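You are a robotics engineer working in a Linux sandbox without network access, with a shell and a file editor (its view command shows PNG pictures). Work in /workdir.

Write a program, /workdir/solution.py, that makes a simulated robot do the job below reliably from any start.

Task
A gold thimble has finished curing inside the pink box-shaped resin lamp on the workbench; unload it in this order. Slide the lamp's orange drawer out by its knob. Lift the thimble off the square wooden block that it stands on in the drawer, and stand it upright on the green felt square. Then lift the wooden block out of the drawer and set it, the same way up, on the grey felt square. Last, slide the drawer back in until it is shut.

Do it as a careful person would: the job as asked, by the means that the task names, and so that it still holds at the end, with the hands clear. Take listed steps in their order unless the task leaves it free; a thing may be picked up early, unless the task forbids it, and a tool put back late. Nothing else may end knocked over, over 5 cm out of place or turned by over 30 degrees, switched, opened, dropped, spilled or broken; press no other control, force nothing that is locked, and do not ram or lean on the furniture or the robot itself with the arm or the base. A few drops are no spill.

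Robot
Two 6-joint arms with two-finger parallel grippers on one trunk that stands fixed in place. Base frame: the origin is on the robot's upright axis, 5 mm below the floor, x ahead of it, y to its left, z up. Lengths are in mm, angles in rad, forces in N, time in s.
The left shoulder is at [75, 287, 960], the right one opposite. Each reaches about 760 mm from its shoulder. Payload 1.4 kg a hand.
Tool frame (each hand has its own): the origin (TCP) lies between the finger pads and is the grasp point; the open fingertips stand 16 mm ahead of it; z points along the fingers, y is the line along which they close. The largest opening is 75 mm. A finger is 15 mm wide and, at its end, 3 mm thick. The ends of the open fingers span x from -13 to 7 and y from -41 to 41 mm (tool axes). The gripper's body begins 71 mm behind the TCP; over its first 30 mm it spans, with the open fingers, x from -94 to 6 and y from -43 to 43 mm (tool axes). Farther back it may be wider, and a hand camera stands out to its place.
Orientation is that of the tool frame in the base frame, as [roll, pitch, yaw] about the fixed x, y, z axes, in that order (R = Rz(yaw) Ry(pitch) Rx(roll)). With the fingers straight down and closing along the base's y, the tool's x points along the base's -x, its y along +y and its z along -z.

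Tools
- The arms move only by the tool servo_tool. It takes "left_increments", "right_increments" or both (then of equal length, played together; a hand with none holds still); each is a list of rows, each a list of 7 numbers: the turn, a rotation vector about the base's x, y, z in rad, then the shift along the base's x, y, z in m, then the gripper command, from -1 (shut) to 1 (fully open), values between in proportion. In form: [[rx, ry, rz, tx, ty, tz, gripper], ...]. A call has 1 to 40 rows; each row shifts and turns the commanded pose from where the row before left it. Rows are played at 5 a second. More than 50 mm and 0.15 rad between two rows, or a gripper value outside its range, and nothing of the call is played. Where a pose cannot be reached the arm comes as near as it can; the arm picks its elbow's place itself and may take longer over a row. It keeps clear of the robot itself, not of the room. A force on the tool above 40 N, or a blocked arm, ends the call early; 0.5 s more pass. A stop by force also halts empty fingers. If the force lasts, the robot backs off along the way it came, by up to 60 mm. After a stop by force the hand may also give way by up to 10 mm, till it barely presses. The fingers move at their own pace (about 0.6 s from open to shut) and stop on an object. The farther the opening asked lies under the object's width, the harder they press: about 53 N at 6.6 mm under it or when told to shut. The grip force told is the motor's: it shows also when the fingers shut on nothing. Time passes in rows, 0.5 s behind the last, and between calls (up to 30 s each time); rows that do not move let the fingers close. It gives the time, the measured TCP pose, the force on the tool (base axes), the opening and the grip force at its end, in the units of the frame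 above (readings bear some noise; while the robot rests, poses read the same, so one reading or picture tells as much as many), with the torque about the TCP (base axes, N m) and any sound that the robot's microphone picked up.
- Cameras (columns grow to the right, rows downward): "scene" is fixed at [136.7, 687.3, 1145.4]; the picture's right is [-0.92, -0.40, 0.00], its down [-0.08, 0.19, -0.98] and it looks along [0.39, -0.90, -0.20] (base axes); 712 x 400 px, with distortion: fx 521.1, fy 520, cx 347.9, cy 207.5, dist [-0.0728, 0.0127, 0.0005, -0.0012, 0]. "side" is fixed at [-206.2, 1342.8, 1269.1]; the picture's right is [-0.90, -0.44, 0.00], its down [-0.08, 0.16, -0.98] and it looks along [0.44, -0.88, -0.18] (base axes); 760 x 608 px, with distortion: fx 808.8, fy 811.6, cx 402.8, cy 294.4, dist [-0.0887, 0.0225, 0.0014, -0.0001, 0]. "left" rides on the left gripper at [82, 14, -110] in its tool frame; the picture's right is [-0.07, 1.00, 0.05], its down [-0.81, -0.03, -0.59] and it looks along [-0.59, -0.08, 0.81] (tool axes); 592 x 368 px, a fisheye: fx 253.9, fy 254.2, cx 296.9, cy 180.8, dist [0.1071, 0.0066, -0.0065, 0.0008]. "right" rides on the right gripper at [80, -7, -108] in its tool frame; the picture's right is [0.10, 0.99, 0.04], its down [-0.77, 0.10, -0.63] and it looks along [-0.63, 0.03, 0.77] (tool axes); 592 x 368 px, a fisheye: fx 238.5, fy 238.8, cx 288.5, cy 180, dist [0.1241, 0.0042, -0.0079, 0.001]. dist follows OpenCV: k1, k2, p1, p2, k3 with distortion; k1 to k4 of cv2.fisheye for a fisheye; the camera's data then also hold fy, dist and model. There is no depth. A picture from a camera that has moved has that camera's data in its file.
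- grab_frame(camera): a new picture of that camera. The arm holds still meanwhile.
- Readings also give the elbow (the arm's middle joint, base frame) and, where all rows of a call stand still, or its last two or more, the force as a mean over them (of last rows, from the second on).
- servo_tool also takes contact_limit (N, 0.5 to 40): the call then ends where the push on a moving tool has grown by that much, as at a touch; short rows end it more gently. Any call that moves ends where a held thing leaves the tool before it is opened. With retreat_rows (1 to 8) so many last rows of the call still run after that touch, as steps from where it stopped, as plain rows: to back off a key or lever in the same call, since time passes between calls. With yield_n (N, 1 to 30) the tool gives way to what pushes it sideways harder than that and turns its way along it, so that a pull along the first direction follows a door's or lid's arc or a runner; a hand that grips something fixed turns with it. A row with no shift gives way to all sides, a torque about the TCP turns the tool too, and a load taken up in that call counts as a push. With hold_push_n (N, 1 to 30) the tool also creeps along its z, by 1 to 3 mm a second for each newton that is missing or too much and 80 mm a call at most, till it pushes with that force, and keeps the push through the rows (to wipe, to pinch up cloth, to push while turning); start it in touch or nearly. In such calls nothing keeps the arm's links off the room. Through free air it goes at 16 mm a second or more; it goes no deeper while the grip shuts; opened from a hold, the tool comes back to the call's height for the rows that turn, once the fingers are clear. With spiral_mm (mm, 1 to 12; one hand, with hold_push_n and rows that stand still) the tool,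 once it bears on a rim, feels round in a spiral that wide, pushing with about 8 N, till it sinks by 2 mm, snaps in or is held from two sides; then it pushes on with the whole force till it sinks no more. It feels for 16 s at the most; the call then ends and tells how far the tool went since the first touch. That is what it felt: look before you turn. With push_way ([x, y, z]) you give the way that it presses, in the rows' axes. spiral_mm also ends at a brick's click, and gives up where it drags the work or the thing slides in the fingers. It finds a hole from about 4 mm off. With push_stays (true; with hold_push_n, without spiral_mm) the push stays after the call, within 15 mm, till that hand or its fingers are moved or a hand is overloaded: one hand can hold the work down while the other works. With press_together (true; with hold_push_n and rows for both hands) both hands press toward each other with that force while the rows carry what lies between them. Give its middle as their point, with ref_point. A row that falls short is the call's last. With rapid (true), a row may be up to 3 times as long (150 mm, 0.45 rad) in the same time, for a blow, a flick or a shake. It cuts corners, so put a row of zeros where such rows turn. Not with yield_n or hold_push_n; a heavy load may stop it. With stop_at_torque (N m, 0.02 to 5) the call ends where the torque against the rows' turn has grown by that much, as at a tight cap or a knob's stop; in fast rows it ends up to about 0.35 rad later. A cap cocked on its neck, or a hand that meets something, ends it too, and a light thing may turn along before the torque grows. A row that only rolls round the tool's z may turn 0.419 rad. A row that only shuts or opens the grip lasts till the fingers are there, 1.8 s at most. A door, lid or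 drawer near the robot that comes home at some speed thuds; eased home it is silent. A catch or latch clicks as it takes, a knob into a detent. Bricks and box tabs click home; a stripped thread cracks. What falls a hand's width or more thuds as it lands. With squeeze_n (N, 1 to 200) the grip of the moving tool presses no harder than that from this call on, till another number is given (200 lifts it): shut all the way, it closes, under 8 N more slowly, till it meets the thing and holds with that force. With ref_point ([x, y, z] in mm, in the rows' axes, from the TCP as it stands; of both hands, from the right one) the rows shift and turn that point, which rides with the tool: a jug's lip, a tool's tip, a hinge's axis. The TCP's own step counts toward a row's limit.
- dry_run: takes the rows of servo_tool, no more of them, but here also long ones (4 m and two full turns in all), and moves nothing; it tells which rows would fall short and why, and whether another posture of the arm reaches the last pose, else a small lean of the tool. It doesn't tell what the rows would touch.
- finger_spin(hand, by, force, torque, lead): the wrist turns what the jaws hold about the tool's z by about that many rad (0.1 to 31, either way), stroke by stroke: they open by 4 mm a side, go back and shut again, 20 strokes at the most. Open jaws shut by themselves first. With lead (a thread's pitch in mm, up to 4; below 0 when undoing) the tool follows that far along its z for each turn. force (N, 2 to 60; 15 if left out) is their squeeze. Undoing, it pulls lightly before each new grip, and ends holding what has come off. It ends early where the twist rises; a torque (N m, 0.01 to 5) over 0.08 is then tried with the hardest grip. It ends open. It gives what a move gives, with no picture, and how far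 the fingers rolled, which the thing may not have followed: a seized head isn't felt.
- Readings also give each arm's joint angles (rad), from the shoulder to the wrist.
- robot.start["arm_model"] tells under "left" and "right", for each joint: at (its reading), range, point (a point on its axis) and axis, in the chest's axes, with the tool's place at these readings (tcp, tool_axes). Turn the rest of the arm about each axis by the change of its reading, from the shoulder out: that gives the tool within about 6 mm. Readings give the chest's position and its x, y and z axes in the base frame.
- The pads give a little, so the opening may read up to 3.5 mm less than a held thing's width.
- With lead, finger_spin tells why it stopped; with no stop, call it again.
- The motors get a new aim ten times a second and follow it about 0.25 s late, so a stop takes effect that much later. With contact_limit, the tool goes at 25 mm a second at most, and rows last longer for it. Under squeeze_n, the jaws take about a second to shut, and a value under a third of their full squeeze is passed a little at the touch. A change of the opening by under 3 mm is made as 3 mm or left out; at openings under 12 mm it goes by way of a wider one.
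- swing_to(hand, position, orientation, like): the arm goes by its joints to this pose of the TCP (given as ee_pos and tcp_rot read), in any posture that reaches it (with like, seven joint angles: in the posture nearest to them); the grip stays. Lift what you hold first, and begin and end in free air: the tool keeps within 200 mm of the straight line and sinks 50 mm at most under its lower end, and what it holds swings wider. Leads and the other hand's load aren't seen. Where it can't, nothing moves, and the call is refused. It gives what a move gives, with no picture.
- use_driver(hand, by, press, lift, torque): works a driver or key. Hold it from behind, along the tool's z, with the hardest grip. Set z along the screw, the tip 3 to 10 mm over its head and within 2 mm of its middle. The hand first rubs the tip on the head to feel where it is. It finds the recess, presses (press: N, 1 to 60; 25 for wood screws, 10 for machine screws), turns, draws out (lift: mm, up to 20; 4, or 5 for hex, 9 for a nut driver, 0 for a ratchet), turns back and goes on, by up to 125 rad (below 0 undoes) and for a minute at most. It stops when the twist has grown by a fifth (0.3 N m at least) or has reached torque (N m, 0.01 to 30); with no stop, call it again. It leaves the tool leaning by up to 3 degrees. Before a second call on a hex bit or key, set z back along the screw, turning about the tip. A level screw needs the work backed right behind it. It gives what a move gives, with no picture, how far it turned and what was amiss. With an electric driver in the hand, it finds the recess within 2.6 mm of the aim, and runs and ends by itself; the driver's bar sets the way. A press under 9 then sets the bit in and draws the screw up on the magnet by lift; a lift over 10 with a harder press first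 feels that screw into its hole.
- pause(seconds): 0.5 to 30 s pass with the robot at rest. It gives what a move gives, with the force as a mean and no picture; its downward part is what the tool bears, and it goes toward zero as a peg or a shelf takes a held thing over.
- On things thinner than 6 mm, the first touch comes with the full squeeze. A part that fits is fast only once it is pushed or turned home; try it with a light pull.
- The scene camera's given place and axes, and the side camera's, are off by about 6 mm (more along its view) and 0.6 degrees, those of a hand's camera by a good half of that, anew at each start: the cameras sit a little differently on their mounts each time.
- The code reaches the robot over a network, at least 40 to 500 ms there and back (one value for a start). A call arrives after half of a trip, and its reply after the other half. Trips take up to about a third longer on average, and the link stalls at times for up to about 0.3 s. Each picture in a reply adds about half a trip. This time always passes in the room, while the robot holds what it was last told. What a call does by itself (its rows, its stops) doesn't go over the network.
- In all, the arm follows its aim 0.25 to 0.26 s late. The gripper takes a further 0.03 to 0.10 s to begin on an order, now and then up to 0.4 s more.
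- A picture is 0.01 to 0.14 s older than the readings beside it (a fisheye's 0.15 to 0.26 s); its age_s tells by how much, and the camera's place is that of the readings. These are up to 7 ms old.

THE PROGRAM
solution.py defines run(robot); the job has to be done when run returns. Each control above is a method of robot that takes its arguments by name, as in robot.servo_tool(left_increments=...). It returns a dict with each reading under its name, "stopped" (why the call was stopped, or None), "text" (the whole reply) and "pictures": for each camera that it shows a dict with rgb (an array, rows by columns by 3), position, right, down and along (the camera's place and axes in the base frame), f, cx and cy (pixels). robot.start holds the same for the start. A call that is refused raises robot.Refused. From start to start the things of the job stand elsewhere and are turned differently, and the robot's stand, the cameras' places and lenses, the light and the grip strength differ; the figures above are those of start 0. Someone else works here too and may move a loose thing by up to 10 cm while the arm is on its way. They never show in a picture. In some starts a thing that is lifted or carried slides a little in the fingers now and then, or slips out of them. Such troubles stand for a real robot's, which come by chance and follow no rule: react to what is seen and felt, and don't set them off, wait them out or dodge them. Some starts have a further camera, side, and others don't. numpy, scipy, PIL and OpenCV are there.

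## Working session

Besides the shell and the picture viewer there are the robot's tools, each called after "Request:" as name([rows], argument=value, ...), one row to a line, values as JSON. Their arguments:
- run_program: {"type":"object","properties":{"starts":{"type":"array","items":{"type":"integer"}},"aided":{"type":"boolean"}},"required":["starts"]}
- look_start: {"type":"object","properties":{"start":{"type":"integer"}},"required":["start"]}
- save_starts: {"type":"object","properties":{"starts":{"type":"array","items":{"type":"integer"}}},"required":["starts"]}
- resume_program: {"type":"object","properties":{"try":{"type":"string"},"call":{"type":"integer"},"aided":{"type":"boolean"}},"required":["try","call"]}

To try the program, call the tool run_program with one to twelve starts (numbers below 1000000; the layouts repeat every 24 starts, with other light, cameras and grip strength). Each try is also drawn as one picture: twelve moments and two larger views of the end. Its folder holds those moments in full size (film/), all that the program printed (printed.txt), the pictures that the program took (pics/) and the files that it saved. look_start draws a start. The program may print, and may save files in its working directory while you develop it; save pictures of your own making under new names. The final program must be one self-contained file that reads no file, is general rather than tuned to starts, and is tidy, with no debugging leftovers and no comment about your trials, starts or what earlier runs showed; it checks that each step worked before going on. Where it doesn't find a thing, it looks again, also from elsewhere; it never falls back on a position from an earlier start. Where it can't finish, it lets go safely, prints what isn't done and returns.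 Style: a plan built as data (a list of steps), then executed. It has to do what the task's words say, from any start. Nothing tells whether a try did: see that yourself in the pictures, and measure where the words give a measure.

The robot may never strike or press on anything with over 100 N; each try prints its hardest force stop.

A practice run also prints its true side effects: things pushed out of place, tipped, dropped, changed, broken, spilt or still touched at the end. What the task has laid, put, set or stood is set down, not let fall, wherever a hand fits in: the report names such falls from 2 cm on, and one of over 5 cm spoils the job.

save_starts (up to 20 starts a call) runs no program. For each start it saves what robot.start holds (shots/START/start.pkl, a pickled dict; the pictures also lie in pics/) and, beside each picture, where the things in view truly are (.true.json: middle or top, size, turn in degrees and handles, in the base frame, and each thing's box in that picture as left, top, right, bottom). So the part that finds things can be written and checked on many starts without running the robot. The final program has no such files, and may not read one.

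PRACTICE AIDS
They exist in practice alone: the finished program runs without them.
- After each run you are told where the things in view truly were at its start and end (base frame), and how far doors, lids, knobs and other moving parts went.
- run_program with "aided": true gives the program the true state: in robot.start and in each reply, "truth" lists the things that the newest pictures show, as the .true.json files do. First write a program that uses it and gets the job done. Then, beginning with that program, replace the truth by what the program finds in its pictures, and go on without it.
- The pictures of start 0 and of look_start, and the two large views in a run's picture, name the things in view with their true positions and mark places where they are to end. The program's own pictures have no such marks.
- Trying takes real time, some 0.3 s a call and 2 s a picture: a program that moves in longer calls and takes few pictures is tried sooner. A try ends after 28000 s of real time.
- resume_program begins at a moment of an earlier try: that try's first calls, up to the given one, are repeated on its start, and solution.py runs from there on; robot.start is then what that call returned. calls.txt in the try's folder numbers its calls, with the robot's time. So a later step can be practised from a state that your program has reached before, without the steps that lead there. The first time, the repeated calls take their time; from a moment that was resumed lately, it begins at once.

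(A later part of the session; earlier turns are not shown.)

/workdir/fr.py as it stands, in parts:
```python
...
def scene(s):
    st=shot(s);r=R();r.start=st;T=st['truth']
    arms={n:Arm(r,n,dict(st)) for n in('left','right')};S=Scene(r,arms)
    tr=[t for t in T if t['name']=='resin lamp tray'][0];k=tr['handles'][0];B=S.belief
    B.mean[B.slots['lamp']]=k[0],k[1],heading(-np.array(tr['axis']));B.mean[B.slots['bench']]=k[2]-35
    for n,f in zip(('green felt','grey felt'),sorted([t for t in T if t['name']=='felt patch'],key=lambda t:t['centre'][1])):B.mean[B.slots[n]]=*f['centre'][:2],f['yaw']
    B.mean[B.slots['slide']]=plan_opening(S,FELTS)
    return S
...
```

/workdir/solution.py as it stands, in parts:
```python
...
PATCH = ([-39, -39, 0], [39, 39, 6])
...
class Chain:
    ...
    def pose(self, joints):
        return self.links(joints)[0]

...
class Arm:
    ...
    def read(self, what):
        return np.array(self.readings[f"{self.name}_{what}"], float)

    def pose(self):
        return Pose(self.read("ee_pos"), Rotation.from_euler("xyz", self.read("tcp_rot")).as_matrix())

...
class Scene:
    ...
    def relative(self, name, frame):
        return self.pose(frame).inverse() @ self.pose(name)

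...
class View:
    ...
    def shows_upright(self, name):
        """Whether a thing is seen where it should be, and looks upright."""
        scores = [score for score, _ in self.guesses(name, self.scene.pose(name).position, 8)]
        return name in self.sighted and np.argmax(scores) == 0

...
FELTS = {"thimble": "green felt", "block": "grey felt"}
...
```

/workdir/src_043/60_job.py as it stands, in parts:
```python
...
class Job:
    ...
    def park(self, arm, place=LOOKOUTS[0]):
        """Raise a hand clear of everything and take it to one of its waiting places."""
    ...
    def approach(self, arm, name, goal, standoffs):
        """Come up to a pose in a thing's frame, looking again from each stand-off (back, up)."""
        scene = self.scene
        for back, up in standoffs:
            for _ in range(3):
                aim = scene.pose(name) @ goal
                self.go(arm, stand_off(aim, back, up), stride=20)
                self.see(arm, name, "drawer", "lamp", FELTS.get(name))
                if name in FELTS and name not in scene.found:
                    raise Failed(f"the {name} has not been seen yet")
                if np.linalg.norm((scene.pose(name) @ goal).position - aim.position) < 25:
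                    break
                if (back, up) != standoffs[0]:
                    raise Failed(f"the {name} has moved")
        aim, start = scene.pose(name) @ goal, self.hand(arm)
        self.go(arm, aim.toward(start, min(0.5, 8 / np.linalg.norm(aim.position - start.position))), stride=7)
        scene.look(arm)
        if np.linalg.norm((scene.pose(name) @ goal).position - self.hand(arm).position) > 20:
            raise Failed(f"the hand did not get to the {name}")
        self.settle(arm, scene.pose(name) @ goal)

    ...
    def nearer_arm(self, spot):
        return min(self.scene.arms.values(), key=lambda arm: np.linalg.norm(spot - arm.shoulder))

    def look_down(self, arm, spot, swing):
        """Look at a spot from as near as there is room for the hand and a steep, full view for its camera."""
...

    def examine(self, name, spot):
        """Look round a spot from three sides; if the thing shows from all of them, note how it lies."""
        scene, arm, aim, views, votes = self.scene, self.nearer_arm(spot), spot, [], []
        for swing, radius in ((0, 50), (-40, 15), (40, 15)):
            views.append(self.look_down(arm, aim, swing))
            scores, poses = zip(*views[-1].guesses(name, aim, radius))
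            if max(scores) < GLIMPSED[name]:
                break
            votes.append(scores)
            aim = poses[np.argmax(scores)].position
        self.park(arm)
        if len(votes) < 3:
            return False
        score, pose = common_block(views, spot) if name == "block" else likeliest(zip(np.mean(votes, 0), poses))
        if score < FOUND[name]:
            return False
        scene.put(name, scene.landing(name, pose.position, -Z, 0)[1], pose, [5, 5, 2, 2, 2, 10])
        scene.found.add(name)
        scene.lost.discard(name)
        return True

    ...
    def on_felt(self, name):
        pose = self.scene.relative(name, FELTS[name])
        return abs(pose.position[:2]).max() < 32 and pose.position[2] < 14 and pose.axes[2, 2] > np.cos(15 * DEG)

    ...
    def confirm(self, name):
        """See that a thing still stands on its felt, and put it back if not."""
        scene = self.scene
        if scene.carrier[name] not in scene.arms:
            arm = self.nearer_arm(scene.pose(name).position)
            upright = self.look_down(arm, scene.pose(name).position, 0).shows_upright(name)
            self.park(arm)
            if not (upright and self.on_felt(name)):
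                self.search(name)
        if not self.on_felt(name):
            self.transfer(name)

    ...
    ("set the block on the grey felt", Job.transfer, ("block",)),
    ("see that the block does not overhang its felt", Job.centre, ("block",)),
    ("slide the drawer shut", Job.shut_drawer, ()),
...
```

View /workdir/m.png

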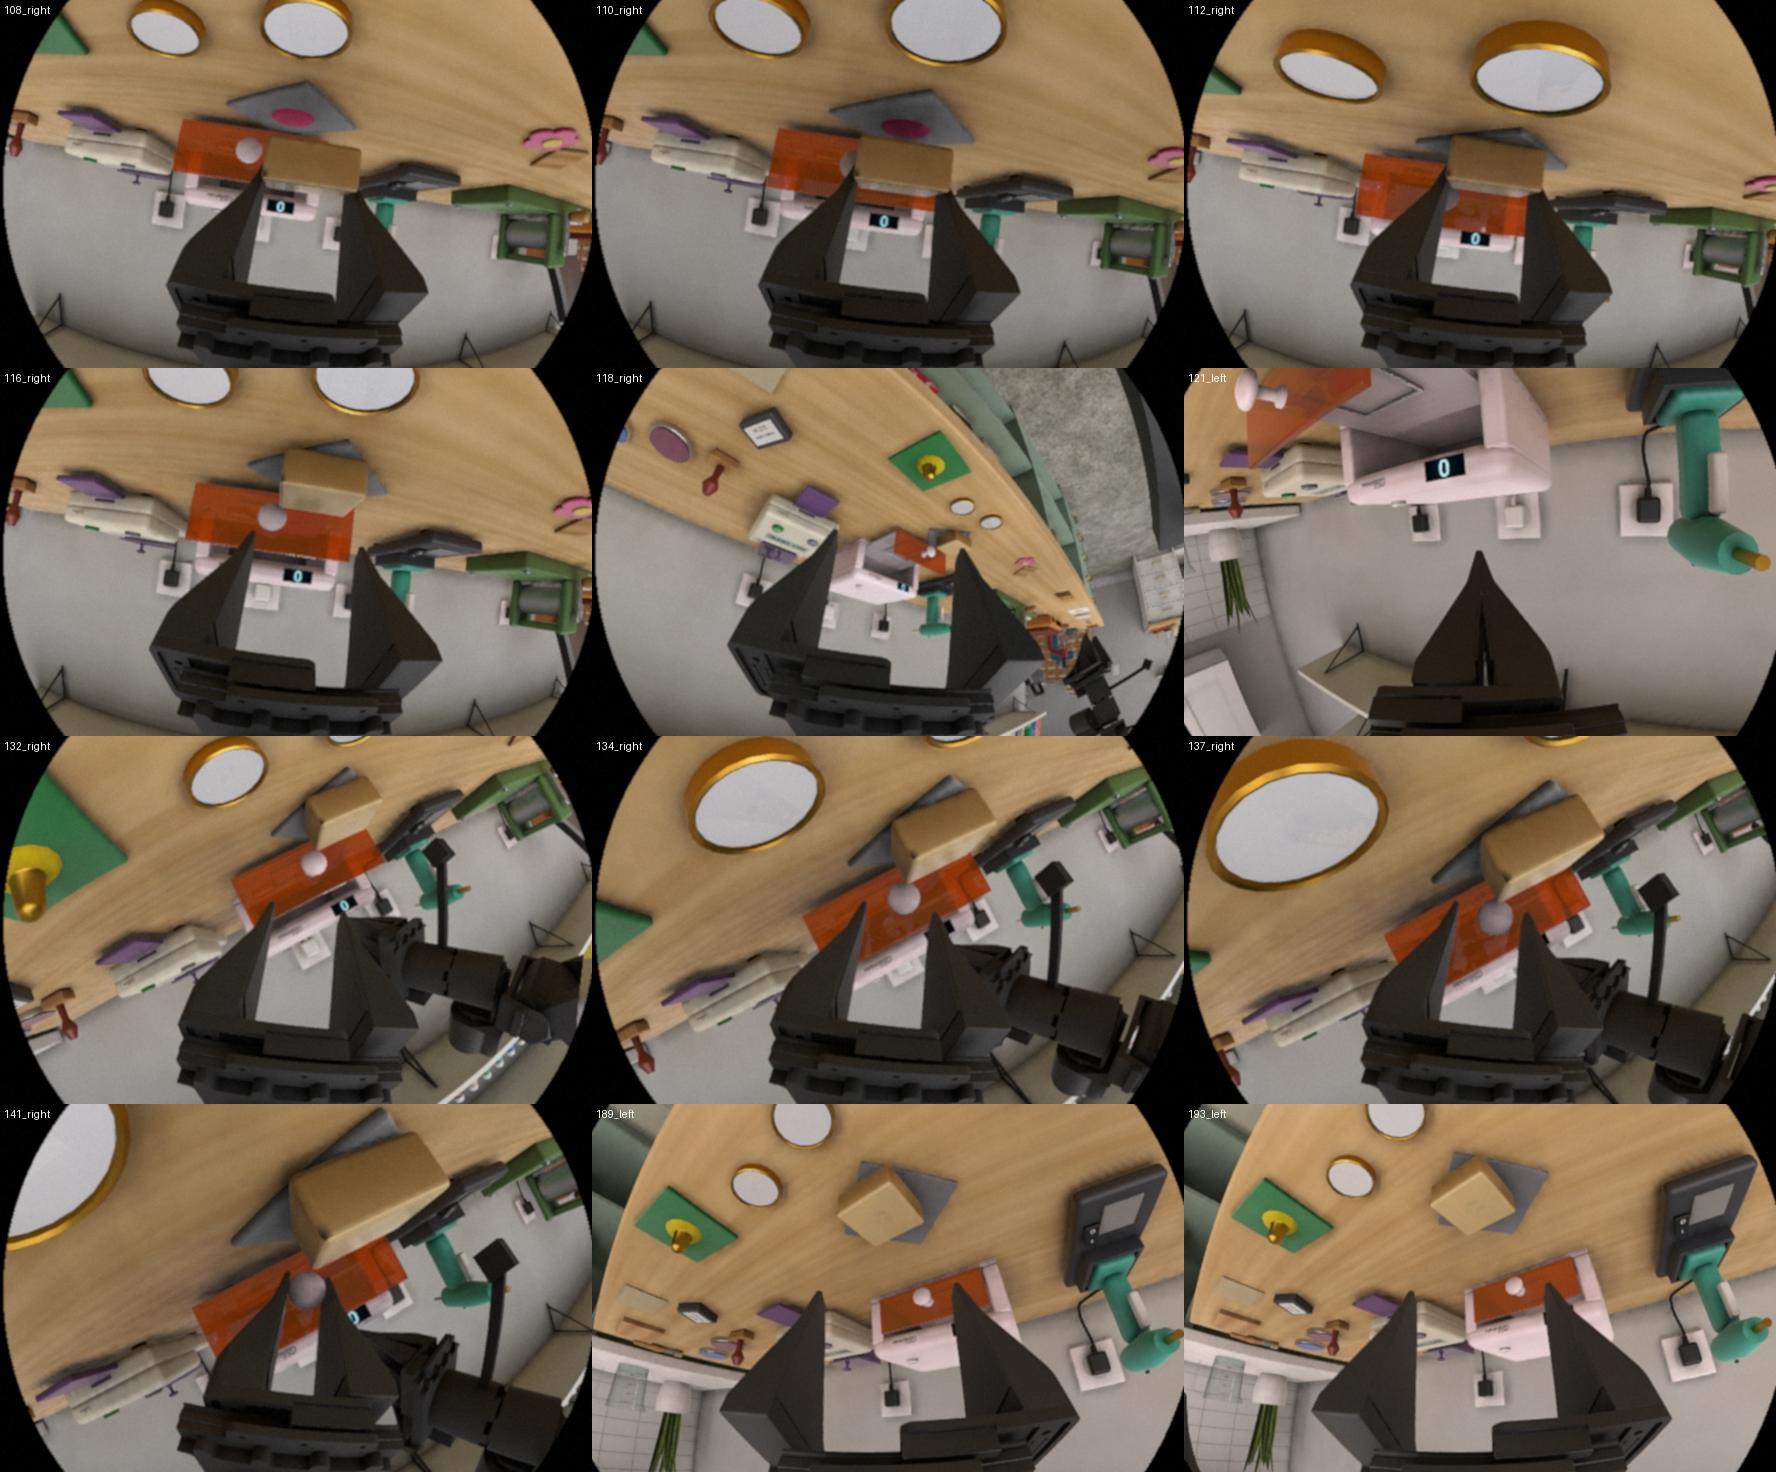

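```bash
cd /workdir && cat ed.py && python - <<'E'
p='src/60_job.py'
s=open(p).read()
def sub(a,b):
    global s
    assert s.count(a)==1,(s.count(a),a)
    s=s.replace(a,b)
sub('''    def examine(self, name, spot):
''','''    def view_from_above(self, name):
        spot = self.scene.pose(name).position
        arm = self.nearer_arm(spot)
        view = self.look_down(arm, spot, 0)
        self.park(arm)
        return view

    def examine(self, name, spot):
''')
sub('''        scene = self.scene
        if name in scene.lost or np.linalg.norm(scene.relative(name, FELTS[name]).position - Z * PATCH[1][2]) > 15:
''','''        scene = self.scene
        if name not in scene.lost and scene.carrier[name] not in scene.arms:
            self.view_from_above(name)
        if name in scene.lost or np.linalg.norm(scene.relative(name, FELTS[name]).position - Z * PATCH[1][2]) > 15:
''')
sub('''            arm = self.nearer_arm(scene.pose(name).position)
            upright = self.look_down(arm, scene.pose(name).position, 0).shows_upright(name)
            self.park(arm)
            if not (upright and self.on_felt(name)):
''','''            if not (self.view_from_above(name).shows_upright(name) and self.on_felt(name)):
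''')
sub('''        scene = self.scene
        arm = self.nearer_arm(scene.pose("block").position)
        view = self.look_down(arm, scene.pose("block").position, 0)
        self.park(arm)
''','''        scene, view = self.scene, self.view_from_above("block")
''')
sub('"see that the block does not overhang its felt"','"move the block to its felt\'s middle if it is far off it"')
open(p,'w').write(s)
E
./build.sh && wc -l solution.py && python -m pyflakes solution.py; awk 'length>120' solution.py; diff src_043/60_job.py src/60_job.py
cp -r src src_045
```

```text
def sub(f,a,b):
    import glob
    f=glob.glob(f'src/{f}*')[0] if f.isdigit() else f
    s=open(f).read();assert s.count(a)==1,(f,s.count(a),a);open(f,'w').write(s.replace(a,b))
def cut(f,a,b,new):
    import glob;f=glob.glob(f'src/{f}*')[0];s=open(f).read();i=s.index(a);j=s.index(b,i) if b else len(s);open(f,'w').write(s[:i]+new+s[j:])
1474 solution.py
1474 solution.py
134a135,141
>     def view_from_above(self, name):
>         spot = self.scene.pose(name).position
>         arm = self.nearer_arm(spot)
>         view = self.look_down(arm, spot, 0)
>         self.park(arm)
>         return view
> 
338a346,347
>         if name not in scene.lost and scene.carrier[name] not in scene.arms:
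>             self.view_from_above(name)
348,351c357
<             arm = self.nearer_arm(scene.pose(name).position)
<             upright = self.look_down(arm, scene.pose(name).position, 0).shows_upright(name)
<             self.park(arm)
<             if not (upright and self.on_felt(name)):
---
>             if not (self.view_from_above(name).shows_upright(name) and self.on_felt(name)):
358,361c364
<         scene = self.scene
<         arm = self.nearer_arm(scene.pose("block").position)
<         view = self.look_down(arm, scene.pose("block").position, 0)
<         self.park(arm)
---
>         scene, view = self.scene, self.view_from_above("block")
402c405
<     ("see that the block does not overhang its felt", Job.centre, ("block",)),
---
>     ("move the block to its felt's middle if it is far off it", Job.centre, ("block",)),
python3.13: No module named pyflakes
```

Request:
run_program(starts=[9621,9645,9612,9619,9617,9609,9610,9603,9601,9605,9618,9623])

```text
start 9621: the program ran to its end; ended at 301 s after 206 calls; force stops 0; side effects: none; picture: runs/045_start9621/film.png
truly, at the start (base frame, mm): resin lamp tray middle [721.0, -42.0, 887.0], slid to 0.0 (shut 0.0, open 105.0); thimble middle [726.0, -43.0, 917.0], turned -95.0 degrees; felt patch middle [424.0, -167.0, 871.0], turned -103.0 degrees; printing block middle [726.0, -43.0, 893.0], turned -95.0 degrees; felt patch middle [549.0, 0.0, 871.0], turned -142.0 degrees; resin pendant middle [453.0, -68.0, 871.0], turned -96.0 degrees; resin pendant middle [445.0, 1.0, 871.0], turned -75.0 degrees; felt flower middle [478.0, 205.0, 870.0], turned -93.0 degrees; chipboard tag middle [411.0, -416.0, 869.0], turned -98.0 degrees; wooden tag middle [504.0, 259.0, 870.0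], turned -61.0 degrees; tape cassette middle [503.0, -367.0, 876.0], turned -39.0 degrees; label printer text key middle [672.0, -224.0, 919.0], slid to -0.0 (shut 0.0, open 3.0); label printer print key middle [666.0, -294.0, 919.0], slid to -0.0 (shut 0.0, open 3.0); rubber stamp middle [607.0, -417.0, 903.0], turned -105.0 degrees; glue gun dock power switch middle [671.0, 152.0, 892.0], turned to -10.0 degrees (shut -10.0, open 10.0)
truly, at the end (base frame, mm): resin lamp tray middle [722.0, -42.0, 887.0], slid to 0.0 (shut 0.0, open 105.0); thimble middle [425.0, -169.0, 885.0], turned -96.0 degrees; felt patch middle [425.0, -167.0, 871.0], turned -103.0 degrees; printing block middle [544.0, 4.0, 885.0], turned -121.0 degrees; felt patch middle [549.0, 0.0, 871.0], turned -142.0 degrees; felt flower middle [478.0, 205.0, 870.0], turned -93.0 degrees; wooden tag middle [504.0, 259.0, 870.0], turned -61.0 degrees; chipboard tag middle [411.0, -416.0, 869.0], turned -98.0 degrees; tape cassette middle [503.0, -367.0, 876.0], turned -39.0 degrees; resin pendant middle [453.0, -68.0, 871.0], turned -96.0 degrees; resin pendant middle [445.0, 1.0, 871.0], turned -75.0 degrees; label printer print key middle [666.0, -294.0, 919.0], slid to -0.0 (shut 0.0, open 3.0); glue gun dock power switch middle [671.0, 152.0, 892.0], turned to -10.0 degrees (shut -10.0, open 10.0); label printer text key middle [672.0, -224.0, 919.0], slid to -0.0 (shut 0.0, open 3.0); rubber stamp middle [607.0, -417.0, 903.0], turned -105.0 degrees; glue gun trigger middle [724.0, 178.0, 967.0], slid to -0.0 (shut 0.0, open 9.0)
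truly, parts that move: resin lamp tray slides from 0 (shut) to 105 (open) mm: 0 at the start, 0 to 101.1 on the way, 0 at the end; label printer text key slides from 0 (shut) to 3 (open) mm: -0 at the start, -0 to -0 on the way, -0 at the end; label printer print key slides from 0 (shut) to 3 (open) mm: -0 at the start, -0 to -0 on the way, -0 at the end; glue gun dock power switch turns from -10 (shut) to 10 (open) degrees: -10 at the start, -10 to -10 on the way, -10 at the end; glue gun trigger slides from 0 (shut) to 9 (open) mm: -0 at the start, -0 to -0 on the way, -0 at the end; resin lamp start key slides from 0 (shut) to 3 (open) mm: -0 at the start, -0 to -0 on the way, -0 at the end; embosser crank turns from 0 (shut) to 1080 (open) degrees: 0 at the start, 0 to 0 on the way, 0 at the end
Done: find the lamp and the felts
Done: slide the drawer out
Done: stand the thimble on the green felt
Done: set the block on the grey felt
Done: move the block to its felt's middle if it is far off it
Done: slide the drawer shut
Done: see that the thimble still stands on its felt
Done: see that the block is still on its felt
Done: see that the block is the same way up

start 9645: the program ran to its end; ended at 277 s after 206 calls; force stops 0; side effects: none; picture: runs/045_start9645/film.png
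truly, at the start (base frame, mm): resin lamp tray middle [721.0, -42.0, 887.0], slid to 0.0 (shut 0.0, open 105.0); thimble middle [726.0, -43.0, 917.0], turned -95.0 degrees; felt patch middle [424.0, -167.0, 871.0], turned -103.0 degrees; printing block middle [726.0, -43.0, 893.0], turned -95.0 degrees; felt patch middle [549.0, 0.0, 871.0], turned -142.0 degrees; resin pendant middle [445.0, 1.0, 871.0], turned -75.0 degrees; resin pendant middle [453.0, -68.0, 871.0], turned -96.0 degrees; felt flower middle [478.0, 205.0, 870.0], turned -93.0 degrees; wooden tag middle [504.0, 259.0, 870.0], turned -61.0 degrees; chipboard tag middle [411.0, -416.0, 869.0], turned -98.0 degrees; tape cassette middle [503.0, -367.0, 876.0], turned -39.0 degrees; glue gun dock power switch middle [671.0, 152.0, 892.0], turned to -10.0 degrees (shut -10.0, open 10.0)
truly, at the end (base frame, mm): resin lamp tray middle [725.0, -40.0, 887.0], slid to 0.0 (shut 0.0, open 105.0); thimble middle [423.0, -169.0, 885.0], turned -101.0 degrees; felt patch middle [425.0, -167.0, 871.0], turned -103.0 degrees; printing block middle [547.0, 3.0, 885.0], turned -121.0 degrees; felt patch middle [549.0, 1.0, 871.0], turned -142.0 degrees; felt flower middle [478.0, 205.0, 870.0], turned -93.0 degrees; wooden tag middle [504.0, 259.0, 870.0], turned -61.0 degrees; chipboard tag middle [411.0, -416.0, 869.0], turned -98.0 degrees; tape cassette middle [503.0, -367.0, 876.0], turned -39.0 degrees; resin pendant middle [453.0, -68.0, 871.0], turned -96.0 degrees; resin pendant middle [445.0, 1.0, 871.0], turned -75.0 degrees; label printer print key middle [666.0, -294.0, 919.0], slid to -0.0 (shut 0.0, open 3.0); label printer text key middle [672.0, -224.0, 919.0], slid to -0.0 (shut 0.0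, open 3.0); glue gun dock power switch middle [671.0, 152.0, 892.0], turned to -10.0 degrees (shut -10.0, open 10.0); rubber stamp middle [607.0, -417.0, 903.0], turned -105.0 degrees; glue gun trigger middle [724.0, 178.0, 967.0], slid to -0.0 (shut 0.0, open 9.0)
truly, parts that move: resin lamp tray slides from 0 (shut) to 105 (open) mm: 0 at the start, 0 to 100.4 on the way, 0 at the end; glue gun dock power switch turns from -10 (shut) to 10 (open) degrees: -10 at the start, -10 to -10 on the way, -10 at the end; glue gun trigger slides from 0 (shut) to 9 (open) mm: -0 at the start, -0 to -0 on the way, -0 at the end; label printer text key slides from 0 (shut) to 3 (open) mm: -0 at the start, -0 to -0 on the way, -0 at the end; label printer print key slides from 0 (shut) to 3 (open) mm: -0 at the start, -0 to -0 on the way, -0 at the end; resin lamp start key slides from 0 (shut) to 3 (open) mm: -0 at the start, -0 to -0 on the way, -0 at the end; embosser crank turns from 0 (shut) to 1080 (open) degrees: 0 at the start, 0 to 0 on the way, 0 at the end
Done: find the lamp and the felts
Done: slide the drawer out
Done: stand the thimble on the green felt
Done: set the block on the grey felt
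Done: move the block to its felt's middle if it is far off it
Done: slide the drawer shut
Done: see that the thimble still stands on its felt
Done: see that the block is still on its felt
Done: see that the block is the same way up

start 9612: the program ran to its end; ended at 320 s after 199 calls; force stops 0; side effects: none; picture: runs/045_start9612/film.png
truly, at the start (base frame, mm): resin lamp tray middle [752.0, -35.0, 879.0], slid to 0.0 (shut 0.0, open 105.0); felt patch middle [559.0, -244.0, 862.0], turned -104.0 degrees; felt patch middle [589.0, 60.0, 862.0], turned 138.0 degrees; resin pendant middle [471.0, -15.0, 863.0], turned -66.0 degrees; resin pendant middle [475.0, -96.0, 863.0], turned -66.0 degrees; felt flower middle [476.0, 177.0, 862.0], turned -93.0 degrees; wooden tag middle [494.0, 312.0, 862.0], turned -71.0 degrees; tape cassette middle [559.0, -384.0, 868.0], turned -52.0 degrees; chipboard tag middle [489.0, -459.0, 861.0], turned -96.0 degrees
truly, at the end (base frame, mm): resin lamp tray middle [751.0, -34.0, 879.0], slid to 0.0 (shut 0.0, open 105.0); thimble middle [559.0, -246.0, 875.0], turned -106.0 degrees; felt patch middle [559.0, -245.0, 862.0], turned -104.0 degrees; printing block middle [588.0, 62.0, 877.0], turned -24.0 degrees; felt patch middle [589.0, 60.0, 862.0], turned 138.0 degrees; felt flower middle [476.0, 177.0, 862.0], turned -93.0 degrees; wooden tag middle [494.0, 312.0, 862.0], turned -71.0 degrees; resin pendant middle [475.0, -96.0, 863.0], turned -66.0 degrees; tape cassette middle [559.0, -384.0, 868.0], turned -52.0 degrees; resin pendant middle [471.0, -15.0, 863.0], turned -66.0 degrees; chipboard tag middle [489.0, -459.0, 861.0], turned -96.0 degrees; leather patch middle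 [459.0, 536.0, 862.0], turned -88.0 degrees; glue gun dock power switch middle [681.0, 152.0, 884.0], turned to -10.0 degrees (shut -10.0, open 10.0); rubber stamp middle [602.0, -470.0, 895.0], turned -144.0 degrees; label printer text key middle [723.0, -221.0, 911.0], slid to -0.0 (shut 0.0, open 3.0); glue gun trigger middle [730.0, 184.0, 959.0], slid to -0.0 (shut 0.0, open 9.0)
truly, parts that move: resin lamp tray slides from 0 (shut) to 105 (open) mm: 0 at the start, 0 to 103 on the way, 0 at the end; glue gun dock power switch turns from -10 (shut) to 10 (open) degrees: -10 at the start, -10 to -10 on the way, -10 at the end; glue gun trigger slides from 0 (shut) to 9 (open) mm: -0 at the start, -0 to -0 on the way, -0 at the end; embosser crank turns from 0 (shut) to 1080 (open) degrees: 0 at the start, 0 to 0 on the way, 0 at the end; embosser roller turns from 0 (shut) to 360 (open) degrees: 0 at the start, 0 to 0 on the way, 0 at the end; label printer text key slides from 0 (shut) to 3 (open) mm: -0 at the start, -0 to -0 on the way, -0 at the end; label printer print key slides from 0 (shut) to 3 (open) mm: -0 at the start, -0 to -0 on the way, -0 at the end; resin lamp start key slides from 0 (shut) to 3 (open) mm: -0 at the start, -0 to -0 on the way, -0 at the end
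Done: find the lamp and the felts
Done: slide the drawer out
Done: stand the thimble on the green felt
Done: set the block on the grey felt
Done: move the block to its felt's middle if it is far off it
Done: slide the drawer shut
Done: see that the thimble still stands on its felt
Done: see that the block is still on its felt
Done: see that the block is the same way up

start 9619: the program ran to its end; ended at 293 s after 204 calls; force stops 0; side effects: none; picture: runs/045_start9619/film.png
truly, at the start (base frame, mm): resin lamp tray middle [731.0, 35.0, 886.0], slid to 0.0 (shut 0.0, open 105.0); felt patch middle [574.0, 8.0, 870.0], turned -10.0 degrees; printing block middle [737.0, 35.0, 892.0], turned -83.0 degrees; felt patch middle [521.0, 218.0, 870.0], turned -96.0 degrees; felt flower middle [428.0, 210.0, 869.0], turned -82.0 degrees; resin pendant middle [477.0, -32.0, 870.0], turned -84.0 degrees; wooden tag middle [411.0, 374.0, 869.0], turned -107.0 degrees; resin pendant middle [467.0, 29.0, 870.0], turned -132.0 degrees; glue gun dock power switch middle [645.0, 216.0, 891.0], turned to -10.0 degrees (shut -10.0, open 10.0); glue gun trigger middle [692.0, 252.0, 966.0], slid to -0.0 (shut 0.0, open 9.0); tape cassette middle [567.0, -362.0, 875.0], turned -48.0 degrees; leather patch middle [392.0, 579.0, 869.0], turned -83.0 degrees; glue gun dock middle [687.0, 251.0, 887.0], turned -83.0 degrees
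truly, at the end (base frame, mm): resin lamp tray middle [731.0, 35.0, 886.0], slid to 0.4 (shut 0.0, open 105.0); thimble middle [543.0, 7.0, 883.0], turned -81.0 degrees; felt patch middle [575.0, 8.0, 870.0], turned -10.0 degrees; printing block middle [527.0, 220.0, 884.0], turned -101.0 degrees; felt patch middle [521.0, 218.0, 870.0], turned -96.0 degrees; felt flower middle [428.0, 210.0, 869.0], turned -82.0 degrees; wooden tag middle [411.0, 374.0, 869.0], turned -107.0 degrees; tape cassette middle [567.0, -362.0, 875.0], turned -48.0 degrees; resin pendant middle [467.0, 29.0, 870.0], turned -132.0 degrees; resin pendant middle [477.0, -32.0, 870.0], turned -84.0 degrees; glue gun dock power switch middle [645.0, 216.0, 891.0], turned to -10.0 degrees (shut -10.0, open 10.0); chipboard tag middle [531.0, -441.0, 868.0], turned -75.0 degrees; glue gun trigger middle [692.0, 252.0, 966.0], slid to -0.0 (shut 0.0, open 9.0); glue gun middle [717.0, 255.0, 956.0], turned -83.0 degrees; glue gun dock middle [687.0, 251.0, 887.0], turned -83.0 degrees; rubber stamp middle [621.0, -443.0, 902.0], turned -89.0 degrees
truly, parts that move: resin lamp tray slides from 0 (shut) to 105 (open) mm: 0 at the start, 0 to 99.4 on the way, 0.4 at the end; glue gun dock power switch turns from -10 (shut) to 10 (open) degrees: -10 at the start, -10 to -10 on the way, -10 at the end; glue gun trigger slides from 0 (shut) to 9 (open) mm: -0 at the start, -0 to -0 on the way, -0 at the end; embosser crank turns from 0 (shut) to 1080 (open) degrees: 0 at the start, 0 to 0 on the way, 0 at the end; embosser roller turns from 0 (shut) to 360 (open) degrees: 0 at the start, 0 to 0 on the way, 0 at the end; label printer print key slides from 0 (shut) to 3 (open) mm: -0 at the start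, -0 to -0 on the way, -0 at the end; resin lamp start key slides from 0 (shut) to 3 (open) mm: -0 at the start, -0 to -0 on the way, -0 at the end; label printer text key slides from 0 (shut) to 3 (open) mm: -0 at the start, -0 to -0 on the way, -0 at the end
Done: find the lamp and the felts
Done: slide the drawer out
Trouble with 'stand the thimble on the green felt': stopped in row 1 (left hand): the held thing left the tool; the commanded pose is now the measured one
Done: stand the thimble on the green felt
Done: set the block on the grey felt
Done: move the block to its felt's middle if it is far off it
Done: slide the drawer shut
Done: see that the thimble still stands on its felt
Done: see that the block is still on its felt
Done: see that the block is the same way up

start 9617: the program ran to its end; ended at 329 s after 195 calls; force stops 0; side effects: none; picture: runs/045_start9617/film.png
truly, at the start (base frame, mm): resin lamp tray middle [680.0, -50.0, 874.0], slid to 0.0 (shut 0.0, open 105.0); felt patch middle [492.0, -56.0, 858.0], turned -86.0 degrees; printing block middle [686.0, -51.0, 880.0], turned -95.0 degrees; felt patch middle [483.0, 98.0, 858.0], turned -48.0 degrees; resin pendant middle [405.0, -63.0, 859.0], turned -95.0 degrees; resin pendant middle [399.0, 3.0, 859.0], turned -126.0 degrees; felt flower middle [432.0, 199.0, 858.0], turned -93.0 degrees; tape cassette middle [428.0, -341.0, 863.0], turned -88.0 degrees; chipboard tag middle [402.0, -415.0, 857.0], turned -92.0 degrees; wooden tag middle [467.0, 322.0, 858.0], turned -37.0 degrees; label printer text key middle [630.0, -232.0, 907.0], slid to -0.0 (shut 0.0, open 3.0); label printer print key middle [624.0, -302.0, 907.0], slid to -0.0 (shut 0.0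, open 3.0); rubber stamp middle [541.0, -405.0, 890.0], turned -153.0 degrees; resin lamp start key middle [671.0, -100.0, 947.0], slid to -0.0 (shut 0.0, open 3.0); glue gun dock power switch middle [631.0, 144.0, 880.0], turned to -10.0 degrees (shut -10.0, open 10.0); label printer middle [665.0, -270.0, 881.0], turned -95.0 degrees
truly, at the end (base frame, mm): resin lamp tray middle [680.0, -49.0, 874.0], slid to 0.0 (shut 0.0, open 105.0); thimble middle [491.0, -60.0, 872.0], turned -106.0 degrees; felt patch middle [492.0, -56.0, 858.0], turned -86.0 degrees; printing block middle [479.0, 99.0, 873.0], turned -116.0 degrees; felt patch middle [484.0, 98.0, 858.0], turned -48.0 degrees; felt flower middle [432.0, 199.0, 858.0], turned -93.0 degrees; tape cassette middle [428.0, -341.0, 863.0], turned -88.0 degrees; wooden tag middle [467.0, 322.0, 858.0], turned -37.0 degrees; resin pendant middle [405.0, -63.0, 859.0], turned -95.0 degrees; chipboard tag middle [402.0, -415.0, 857.0], turned -92.0 degrees; label printer text key middle [630.0, -232.0, 907.0], slid to -0.0 (shut 0.0, open 3.0); rubber stamp middle [541.0, -405.0, 890.0], turned -153.0 degrees; label printer print key middle [624.0, -302.0, 907.0], slid to -0.0 (shut 0.0, open 3.0); resin pendant middle [399.0, 3.0, 859.0], turned -126.0 degrees; glue gun dock power switch middle [631.0, 144.0, 880.0], turned to -10.0 degrees (shut -10.0, open 10.0); glue gun trigger middle [684.0, 170.0, 955.0], slid to -0.0 (shut 0.0, open 9.0)
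truly, parts that move: resin lamp tray slides from 0 (shut) to 105 (open) mm: 0 at the start, 0 to 102.5 on the way, 0 at the end; label printer text key slides from 0 (shut) to 3 (open) mm: -0 at the start, -0 to -0 on the way, -0 at the end; label printer print key slides from 0 (shut) to 3 (open) mm: -0 at the start, -0 to -0 on the way, -0 at the end; resin lamp start key slides from 0 (shut) to 3 (open) mm: -0 at the start, -0 to -0 on the way, -0 at the end; glue gun dock power switch turns from -10 (shut) to 10 (open) degrees: -10 at the start, -10 to -10 on the way, -10 at the end; glue gun trigger slides from 0 (shut) to 9 (open) mm: -0 at the start, -0 to -0 on the way, -0 at the end; embosser crank turns from 0 (shut) to 1080 (open) degrees: 0 at the start, 0 to 0 on the way, 0 at the end
Done: find the lamp and the felts
Done: slide the drawer out
Done: stand the thimble on the green felt
Trouble with 'set the block on the grey felt': stopped in row 4 (right hand): the held thing left the tool; the commanded pose is now the measured one
Trouble with 'get the right hand clear': stopped in row 1 (right hand): the held thing left the tool; the commanded pose is now the measured one
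Trouble with 'set the block on the grey felt': the block is not between the fingers
Done: set the block on the grey felt
Done: move the block to its felt's middle if it is far off it
Done: slide the drawer shut
Done: see that the thimble still stands on its felt
Done: see that the block is still on its felt
Done: see that the block is the same way up

start 9609: the program ran to its end; ended at 235 s after 146 calls; force stops 0; side effects: none; picture: runs/045_start9609/film.png
truly, at the start (base frame, mm): resin lamp tray middle [715.0, -46.0, 887.0], slid to 0.0 (shut 0.0, open 105.0); felt patch middle [538.0, -86.0, 870.0], turned 142.0 degrees; printing block middle [721.0, -46.0, 893.0], turned -91.0 degrees; felt patch middle [438.0, 94.0, 870.0], turned 89.0 degrees; resin pendant middle [427.0, -86.0, 871.0], turned -37.0 degrees; resin pendant middle [432.0, -13.0, 871.0], turned -128.0 degrees; felt flower middle [441.0, 192.0, 870.0], turned -87.0 degrees; wooden tag middle [460.0, 293.0, 870.0], turned -100.0 degrees; tape cassette middle [515.0, -327.0, 876.0], turned -109.0 degrees; glue gun dock power switch middle [655.0, 146.0, 892.0], turned to -10.0 degrees (shut -10.0, open 10.0); chipboard tag middle [461.0, -486.0, 869.0], turned -75.0 degrees; label printer text key middle [677.0, -230.0, 919.0], slid to -0.0 (shut 0.0, open 3.0)
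truly, at the end (base frame, mm): resin lamp tray middle [716.0, -46.0, 887.0], slid to 0.0 (shut 0.0, open 105.0); thimble middle [536.0, -88.0, 885.0], turned -76.0 degrees; felt patch middle [538.0, -86.0, 870.0], turned 142.0 degrees; printing block middle [437.0, 97.0, 885.0], turned -44.0 degrees; felt patch middle [438.0, 94.0, 870.0], turned 89.0 degrees; felt flower middle [441.0, 192.0, 870.0], turned -87.0 degrees; wooden tag middle [460.0, 293.0, 870.0], turned -100.0 degrees; tape cassette middle [515.0, -327.0, 876.0], turned -109.0 degrees; resin pendant middle [427.0, -86.0, 871.0], turned -37.0 degrees; resin pendant middle [432.0, -13.0, 871.0], turned -128.0 degrees; label printer text key middle [677.0, -230.0, 919.0], slid to -0.0 (shut 0.0, open 3.0); label printer print key middle [675.0, -300.0, 919.0], slid to -0.0 (shut 0.0, open 3.0); chipboard tag middle [461.0, -486.0, 869.0], turned -75.0 degrees; glue gun dock power switch middle [655.0, 146.0, 892.0], turned to -10.0 degrees (shut -10.0, open 10.0); glue gun trigger middle [706.0, 174.0, 967.0], slid to -0.0 (shut 0.0, open 9.0); rubber stamp middle [640.0, -437.0, 903.0], turned -110.0 degrees
truly, parts that move: resin lamp tray slides from 0 (shut) to 105 (open) mm: 0 at the start, 0 to 101 on the way, 0 at the end; glue gun dock power switch turns from -10 (shut) to 10 (open) degrees: -10 at the start, -10 to -10 on the way, -10 at the end; label printer text key slides from 0 (shut) to 3 (open) mm: -0 at the start, -0 to -0 on the way, -0 at the end; glue gun trigger slides from 0 (shut) to 9 (open) mm: -0 at the start, -0 to -0 on the way, -0 at the end; embosser crank turns from 0 (shut) to 1080 (open) degrees: 0 at the start, 0 to 0 on the way, 0 at the end; embosser roller turns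 from 0 (shut) to 360 (open) degrees: 0 at the start, 0 to 0 on the way, 0 at the end; label printer print key slides from 0 (shut) to 3 (open) mm: -0 at the start, -0 to -0 on the way, -0 at the end; resin lamp start key slides from 0 (shut) to 3 (open) mm: -0 at the start, -0 to -0 on the way, -0 at the end
Done: find the lamp and the felts
Done: slide the drawer out
Done: stand the thimble on the green felt
Done: set the block on the grey felt
Done: move the block to its felt's middle if it is far off it
Done: slide the drawer shut
Done: see that the thimble still stands on its felt
Done: see that the block is still on its felt
Done: see that the block is the same way up

start 9610: the program ran to its end; ended at 191 s after 148 calls; force stops 0; side effects: none; picture: runs/045_start9610/film.png
truly, at the start (base frame, mm): resin lamp tray middle [733.0, 90.0, 880.0], slid to 0.0 (shut 0.0, open 105.0); thimble middle [738.0, 91.0, 910.0], turned -84.0 degrees; felt patch middle [500.0, -93.0, 864.0], turned 39.0 degrees; printing block middle [738.0, 91.0, 886.0], turned -84.0 degrees; felt patch middle [526.0, 289.0, 864.0], turned 74.0 degrees; chipboard tag middle [507.0, -359.0, 862.0], turned -79.0 degrees; felt flower middle [428.0, 269.0, 863.0], turned -83.0 degrees; rubber stamp middle [603.0, -362.0, 896.0], turned -111.0 degrees; tape cassette middle [636.0, -257.0, 869.0], turned -129.0 degrees; resin pendant middle [450.0, 85.0, 864.0], turned -122.0 degrees; wooden tag middle [440.0, 435.0, 863.0], turned -121.0 degrees; sign board middle [558.0, -534.0, 867.0], turned -84.0 degrees; resin pendant middle [455.0, 10.0, 864.0], turned -90.0 degrees; ink pad middle [739.0, -347.0, 867.0], turned -129.0 degrees; stamps drawer middle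 [672.0, -440.0, 725.0], slid to 0.0 (shut 0.0, open 328.0); glue gun dock power switch middle [647.0, 272.0, 885.0], turned to -10.0 degrees (shut -10.0, open 10.0)
truly, at the end (base frame, mm): resin lamp tray middle [736.0, 92.0, 880.0], slid to 0.0 (shut 0.0, open 105.0); thimble middle [505.0, -96.0, 878.0], turned -107.0 degrees; felt patch middle [500.0, -92.0, 864.0], turned 39.0 degrees; printing block middle [519.0, 292.0, 878.0], turned -90.0 degrees; felt patch middle [526.0, 289.0, 864.0], turned 74.0 degrees; felt flower middle [428.0, 269.0, 863.0], turned -83.0 degrees; resin pendant middle [450.0, 85.0, 864.0], turned -122.0 degrees; chipboard tag middle [507.0, -359.0, 862.0], turned -79.0 degrees; wooden tag middle [440.0, 435.0, 863.0], turned -121.0 degrees; resin pendant middle [455.0, 10.0, 864.0], turned -90.0 degrees; rubber stamp middle [603.0, -362.0, 896.0], turned -111.0 degrees; glue gun dock power switch middle [647.0, 272.0, 885.0], turned to -10.0 degrees (shut -10.0, open 10.0); tape cassette middle [636.0, -257.0, 869.0], turned -129.0 degrees; glue gun trigger middle [694.0, 307.0, 960.0], slid to -0.0 (shut 0.0, open 9.0); glue gun middle [718.0, 310.0, 950.0], turned -84.0 degrees; glue gun dock middle [689.0, 307.0, 881.0], turned -84.0 degrees
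truly, parts that move: resin lamp tray slides from 0 (shut) to 105 (open) mm: 0 at the start, 0 to 103.7 on the way, 0 at the end; stamps drawer slides from 0 (shut) to 328 (open) mm: 0 at the start, 0 to 0 on the way, 0 at the end; glue gun dock power switch turns from -10 (shut) to 10 (open) degrees: -10 at the start, -10 to -10 on the way, -10 at the end; glue gun trigger slides from 0 (shut) to 9 (open) mm: -0 at the start, -0 to -0 on the way, -0 at the end; label printer print key slides from 0 (shut) to 3 (open) mm: -0 at the start, -0 to -0 on the way, -0 at the end; resin lamp start key slides from 0 (shut) to 3 (open) mm: -0 at the start, -0 to -0 on the way, -0 at the end; label printer text key slides from 0 (shut) to 3 (open) mm: -0 at the start, -0 to -0 on the way, -0 at the end
Done: find the lamp and the felts
Done: slide the drawer out
Done: stand the thimble on the green felt
Done: set the block on the grey felt
Done: move the block to its felt's middle if it is far off it
Done: slide the drawer shut
Done: see that the thimble still stands on its felt
Done: see that the block is still on its felt
Done: see that the block is the same way up

start 9603: the program ran to its end; ended at 239 s after 145 calls; force stops 0; side effects: none; picture: runs/045_start9603/film.png
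truly, at the start (base frame, mm): resin lamp tray middle [701.0, -37.0, 881.0], slid to 0.0 (shut 0.0, open 105.0); felt patch middle [412.0, -173.0, 865.0], turned 43.0 degrees; printing block middle [706.0, -37.0, 887.0], turned -89.0 degrees; felt patch middle [502.0, 70.0, 865.0], turned 30.0 degrees; felt flower middle [421.0, 168.0, 865.0], turned -90.0 degrees; resin pendant middle [416.0, -18.0, 866.0], turned -76.0 degrees; resin pendant middle [436.0, -85.0, 866.0], turned -89.0 degrees; wooden tag middle [438.0, 241.0, 865.0], turned -92.0 degrees; tape cassette middle [513.0, -321.0, 870.0], turned -72.0 degrees; glue gun dock power switch middle [632.0, 152.0, 887.0], turned to -10.0 degrees (shut -10.0, open 10.0); glue gun trigger middle [682.0, 183.0, 962.0], slid to -0.0 (shut 0.0, open 9.0)
truly, at the end (base frame, mm): resin lamp tray middle [700.0, -37.0, 881.0], slid to 0.0 (shut 0.0, open 105.0); thimble middle [411.0, -174.0, 878.0], turned -95.0 degrees; felt patch middle [412.0, -173.0, 865.0], turned 43.0 degrees; printing block middle [504.0, 70.0, 880.0], turned -51.0 degrees; felt patch middle [502.0, 70.0, 865.0], turned 30.0 degrees; wooden tag middle [438.0, 241.0, 865.0], turned -92.0 degrees; felt flower middle [421.0, 168.0, 865.0], turned -90.0 degrees; tape cassette middle [513.0, -321.0, 870.0], turned -72.0 degrees; resin pendant middle [436.0, -85.0, 866.0], turned -89.0 degrees; resin pendant middle [416.0, -18.0, 866.0], turned -76.0 degrees; glue gun dock power switch middle [632.0, 152.0, 887.0], turned to -10.0 degrees (shut -10.0, open 10.0); glue gun trigger middle [682.0, 183.0, 962.0], slid to -0.0 (shut 0.0, open 9.0); label printer text key middle [670.0, -222.0, 914.0], slid to -0.0 (shut 0.0, open 3.0); chipboard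 tag middle [490.0, -495.0, 864.0], turned -87.0 degrees; label printer print key middle [671.0, -292.0, 914.0], slid to -0.0 (shut 0.0, open 3.0); glue gun middle [707.0, 183.0, 951.0], turned -89.0 degrees
truly, parts that move: resin lamp tray slides from 0 (shut) to 105 (open) mm: 0 at the start, 0 to 105 on the way, 0 at the end; glue gun dock power switch turns from -10 (shut) to 10 (open) degrees: -10 at the start, -10 to -10 on the way, -10 at the end; glue gun trigger slides from 0 (shut) to 9 (open) mm: -0 at the start, -0 to -0 on the way, -0 at the end; embosser crank turns from 0 (shut) to 1080 (open) degrees: 0 at the start, 0 to 0 on the way, 0 at the end; embosser roller turns from 0 (shut) to 360 (open) degrees: 0 at the start, 0 to 0 on the way, 0 at the end; label printer text key slides from 0 (shut) to 3 (open) mm: -0 at the start, -0 to -0 on the way, -0 at the end; label printer print key slides from 0 (shut) to 3 (open) mm: -0 at the start, -0 to -0 on the way, -0 at the end; resin lamp start key slides from 0 (shut) to 3 (open) mm: -0 at the start, -0 to -0 on the way, -0 at the end
Done: find the lamp and the felts
Done: slide the drawer out
Done: stand the thimble on the green felt
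Done: set the block on the grey felt
Done: move the block to its felt's middle if it is far off it
Done: slide the drawer shut
Done: see that the thimble still stands on its felt
Done: see that the block is still on its felt
Done: see that the block is the same way up

start 9601: the program ran to its end; ended at 203 s after 147 calls; force stops 0; side effects: none; picture: runs/045_start9601/film.png
truly, at the start (base frame, mm): resin lamp tray middle [666.0, 16.0, 878.0], slid to 0.0 (shut 0.0, open 105.0); thimble middle [672.0, 16.0, 908.0], turned -85.0 degrees; felt patch middle [455.0, -229.0, 862.0], turned -167.0 degrees; printing block middle [672.0, 16.0, 884.0], turned -85.0 degrees; felt patch middle [424.0, 137.0, 862.0], turned 164.0 degrees; resin pendant middle [388.0, -54.0, 863.0], turned -68.0 degrees; resin pendant middle [402.0, 18.0, 863.0], turned -103.0 degrees; felt flower middle [370.0, 205.0, 862.0], turned -88.0 degrees; wooden tag middle [426.0, 284.0, 862.0], turned -141.0 degrees; tape cassette middle [490.0, -343.0, 867.0], turned -54.0 degrees; chipboard tag middle [422.0, -433.0, 861.0], turned -96.0 degrees; label printer text key middle [648.0, -171.0, 911.0], slid to -0.0 (shut 0.0, open 3.0); glue gun dock power switch middle [585.0, 200.0, 884.0], turned to -10.0 degrees (shut -10.0, open 10.0); label printer print key middle [654.0, -241.0, 911.0], slid to -0.0 (shut 0.0, open 3.0); rubber stamp middle [527.0, -439.0, 894.0], turned -108.0 degrees; resin lamp start key middle [666.0, -34.0, 951.0], slid to -0.0 (shut 0.0, open 3.0)
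truly, at the end (base frame, mm): resin lamp tray middle [666.0, 17.0, 878.0], slid to 0.0 (shut 0.0, open 105.0); thimble middle [458.0, -228.0, 876.0], turned -100.0 degrees; felt patch middle [456.0, -229.0, 862.0], turned -167.0 degrees; printing block middle [422.0, 136.0, 877.0], turned -114.0 degrees; felt patch middle [424.0, 137.0, 862.0], turned 164.0 degrees; felt flower middle [370.0, 205.0, 862.0], turned -88.0 degrees; wooden tag middle [426.0, 284.0, 862.0], turned -141.0 degrees; tape cassette middle [490.0, -343.0, 867.0], turned -54.0 degrees; resin pendant middle [388.0, -54.0, 863.0], turned -68.0 degrees; glue gun dock power switch middle [585.0, 200.0, 884.0], turned to -10.0 degrees (shut -10.0, open 10.0); chipboard tag middle [422.0, -433.0, 861.0], turned -96.0 degrees; glue gun trigger middle [633.0, 234.0, 959.0], slid to -0.0 (shut 0.0, open 9.0); resin pendant middle [402.0, 18.0, 863.0], turned -103.0 degrees; glue gun middle [658.0, 236.0, 948.0], turned -85.0 degrees; rubber stamp middle [527.0, -439.0, 894.0], turned -108.0 degrees; glue gun dock middle [628.0, 233.0, 879.0], turned -85.0 degrees
truly, parts that move: resin lamp tray slides from 0 (shut) to 105 (open) mm: 0 at the start, 0 to 103.4 on the way, 0 at the end; label printer text key slides from 0 (shut) to 3 (open) mm: -0 at the start, -0 to -0 on the way, -0 at the end; glue gun dock power switch turns from -10 (shut) to 10 (open) degrees: -10 at the start, -10 to -10 on the way, -10 at the end; label printer print key slides from 0 (shut) to 3 (open) mm: -0 at the start, -0 to -0 on the way, -0 at the end; resin lamp start key slides from 0 (shut) to 3 (open) mm: -0 at the start, -0 to -0 on the way, -0 at the end; glue gun trigger slides from 0 (shut) to 9 (open) mm: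 -0 at the start, -0 to -0 on the way, -0 at the end; embosser crank turns from 0 (shut) to 1080 (open) degrees: 0 at the start, 0 to 0 on the way, 0 at the end; embosser roller turns from 0 (shut) to 360 (open) degrees: 0 at the start, 0 to 0 on the way, 0 at the end
Done: find the lamp and the felts
Done: slide the drawer out
Done: stand the thimble on the green felt
Done: set the block on the grey felt
Done: move the block to its felt's middle if it is far off it
Done: slide the drawer shut
Done: see that the thimble still stands on its felt
Done: see that the block is still on its felt
Done: see that the block is the same way up

start 9605: the program ran to its end; ended at 199 s after 146 calls; force stops 0; side effects: none; picture: runs/045_start9605/film.png
truly, at the start (base frame, mm): resin lamp tray middle [728.0, 92.0, 873.0], slid to 0.0 (shut 0.0, open 105.0); felt patch middle [485.0, -178.0, 857.0], turned 113.0 degrees; printing block middle [733.0, 92.0, 879.0], turned -83.0 degrees; felt patch middle [466.0, 180.0, 857.0], turned -18.0 degrees; resin pendant middle [440.0, 86.0, 858.0], turned -65.0 degrees; felt flower middle [444.0, 279.0, 857.0], turned -80.0 degrees; resin pendant middle [464.0, 25.0, 858.0], turned -98.0 degrees; wooden tag middle [402.0, 387.0, 857.0], turned -29.0 degrees; tape cassette middle [563.0, -256.0, 862.0], turned -30.0 degrees; chipboard tag middle [487.0, -355.0, 856.0], turned -84.0 degrees; glue gun dock power switch middle [642.0, 273.0, 879.0], turned to -10.0 degrees (shut -10.0, open 10.0); rubber stamp middle [629.0, -330.0, 889.0], turned -90.0 degrees; label printer text key middle [715.0, -96.0, 906.0], slid to -0.0 (shut 0.0, open 3.0); label printer print key middle [723.0, -166.0, 906.0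], slid to -0.0 (shut 0.0, open 3.0); glue gun trigger middle [689.0, 309.0, 954.0], slid to -0.0 (shut 0.0, open 9.0)
truly, at the end (base frame, mm): resin lamp tray middle [728.0, 93.0, 873.0], slid to 0.0 (shut 0.0, open 105.0); thimble middle [483.0, -181.0, 871.0], turned -100.0 degrees; felt patch middle [486.0, -178.0, 857.0], turned 113.0 degrees; printing block middle [466.0, 181.0, 872.0], turned -106.0 degrees; felt patch middle [466.0, 180.0, 857.0], turned -18.0 degrees; felt flower middle [444.0, 279.0, 857.0], turned -80.0 degrees; wooden tag middle [402.0, 387.0, 857.0], turned -29.0 degrees; resin pendant middle [440.0, 86.0, 858.0], turned -65.0 degrees; chipboard tag middle [487.0, -355.0, 856.0], turned -84.0 degrees; tape cassette middle [563.0, -256.0, 862.0], turned -30.0 degrees; resin pendant middle [464.0, 25.0, 858.0], turned -98.0 degrees; glue gun dock power switch middle [642.0, 273.0, 879.0], turned to -10.0 degrees (shut -10.0, open 10.0); rubber stamp middle [629.0, -330.0, 889.0], turned -90.0 degrees; glue gun trigger middle [689.0, 309.0, 954.0], slid to -0.0 (shut 0.0, open 9.0); glue gun middle [713.0, 311.0, 943.0], turned -83.0 degrees; glue gun dock middle [684.0, 308.0, 874.0], turned -83.0 degrees
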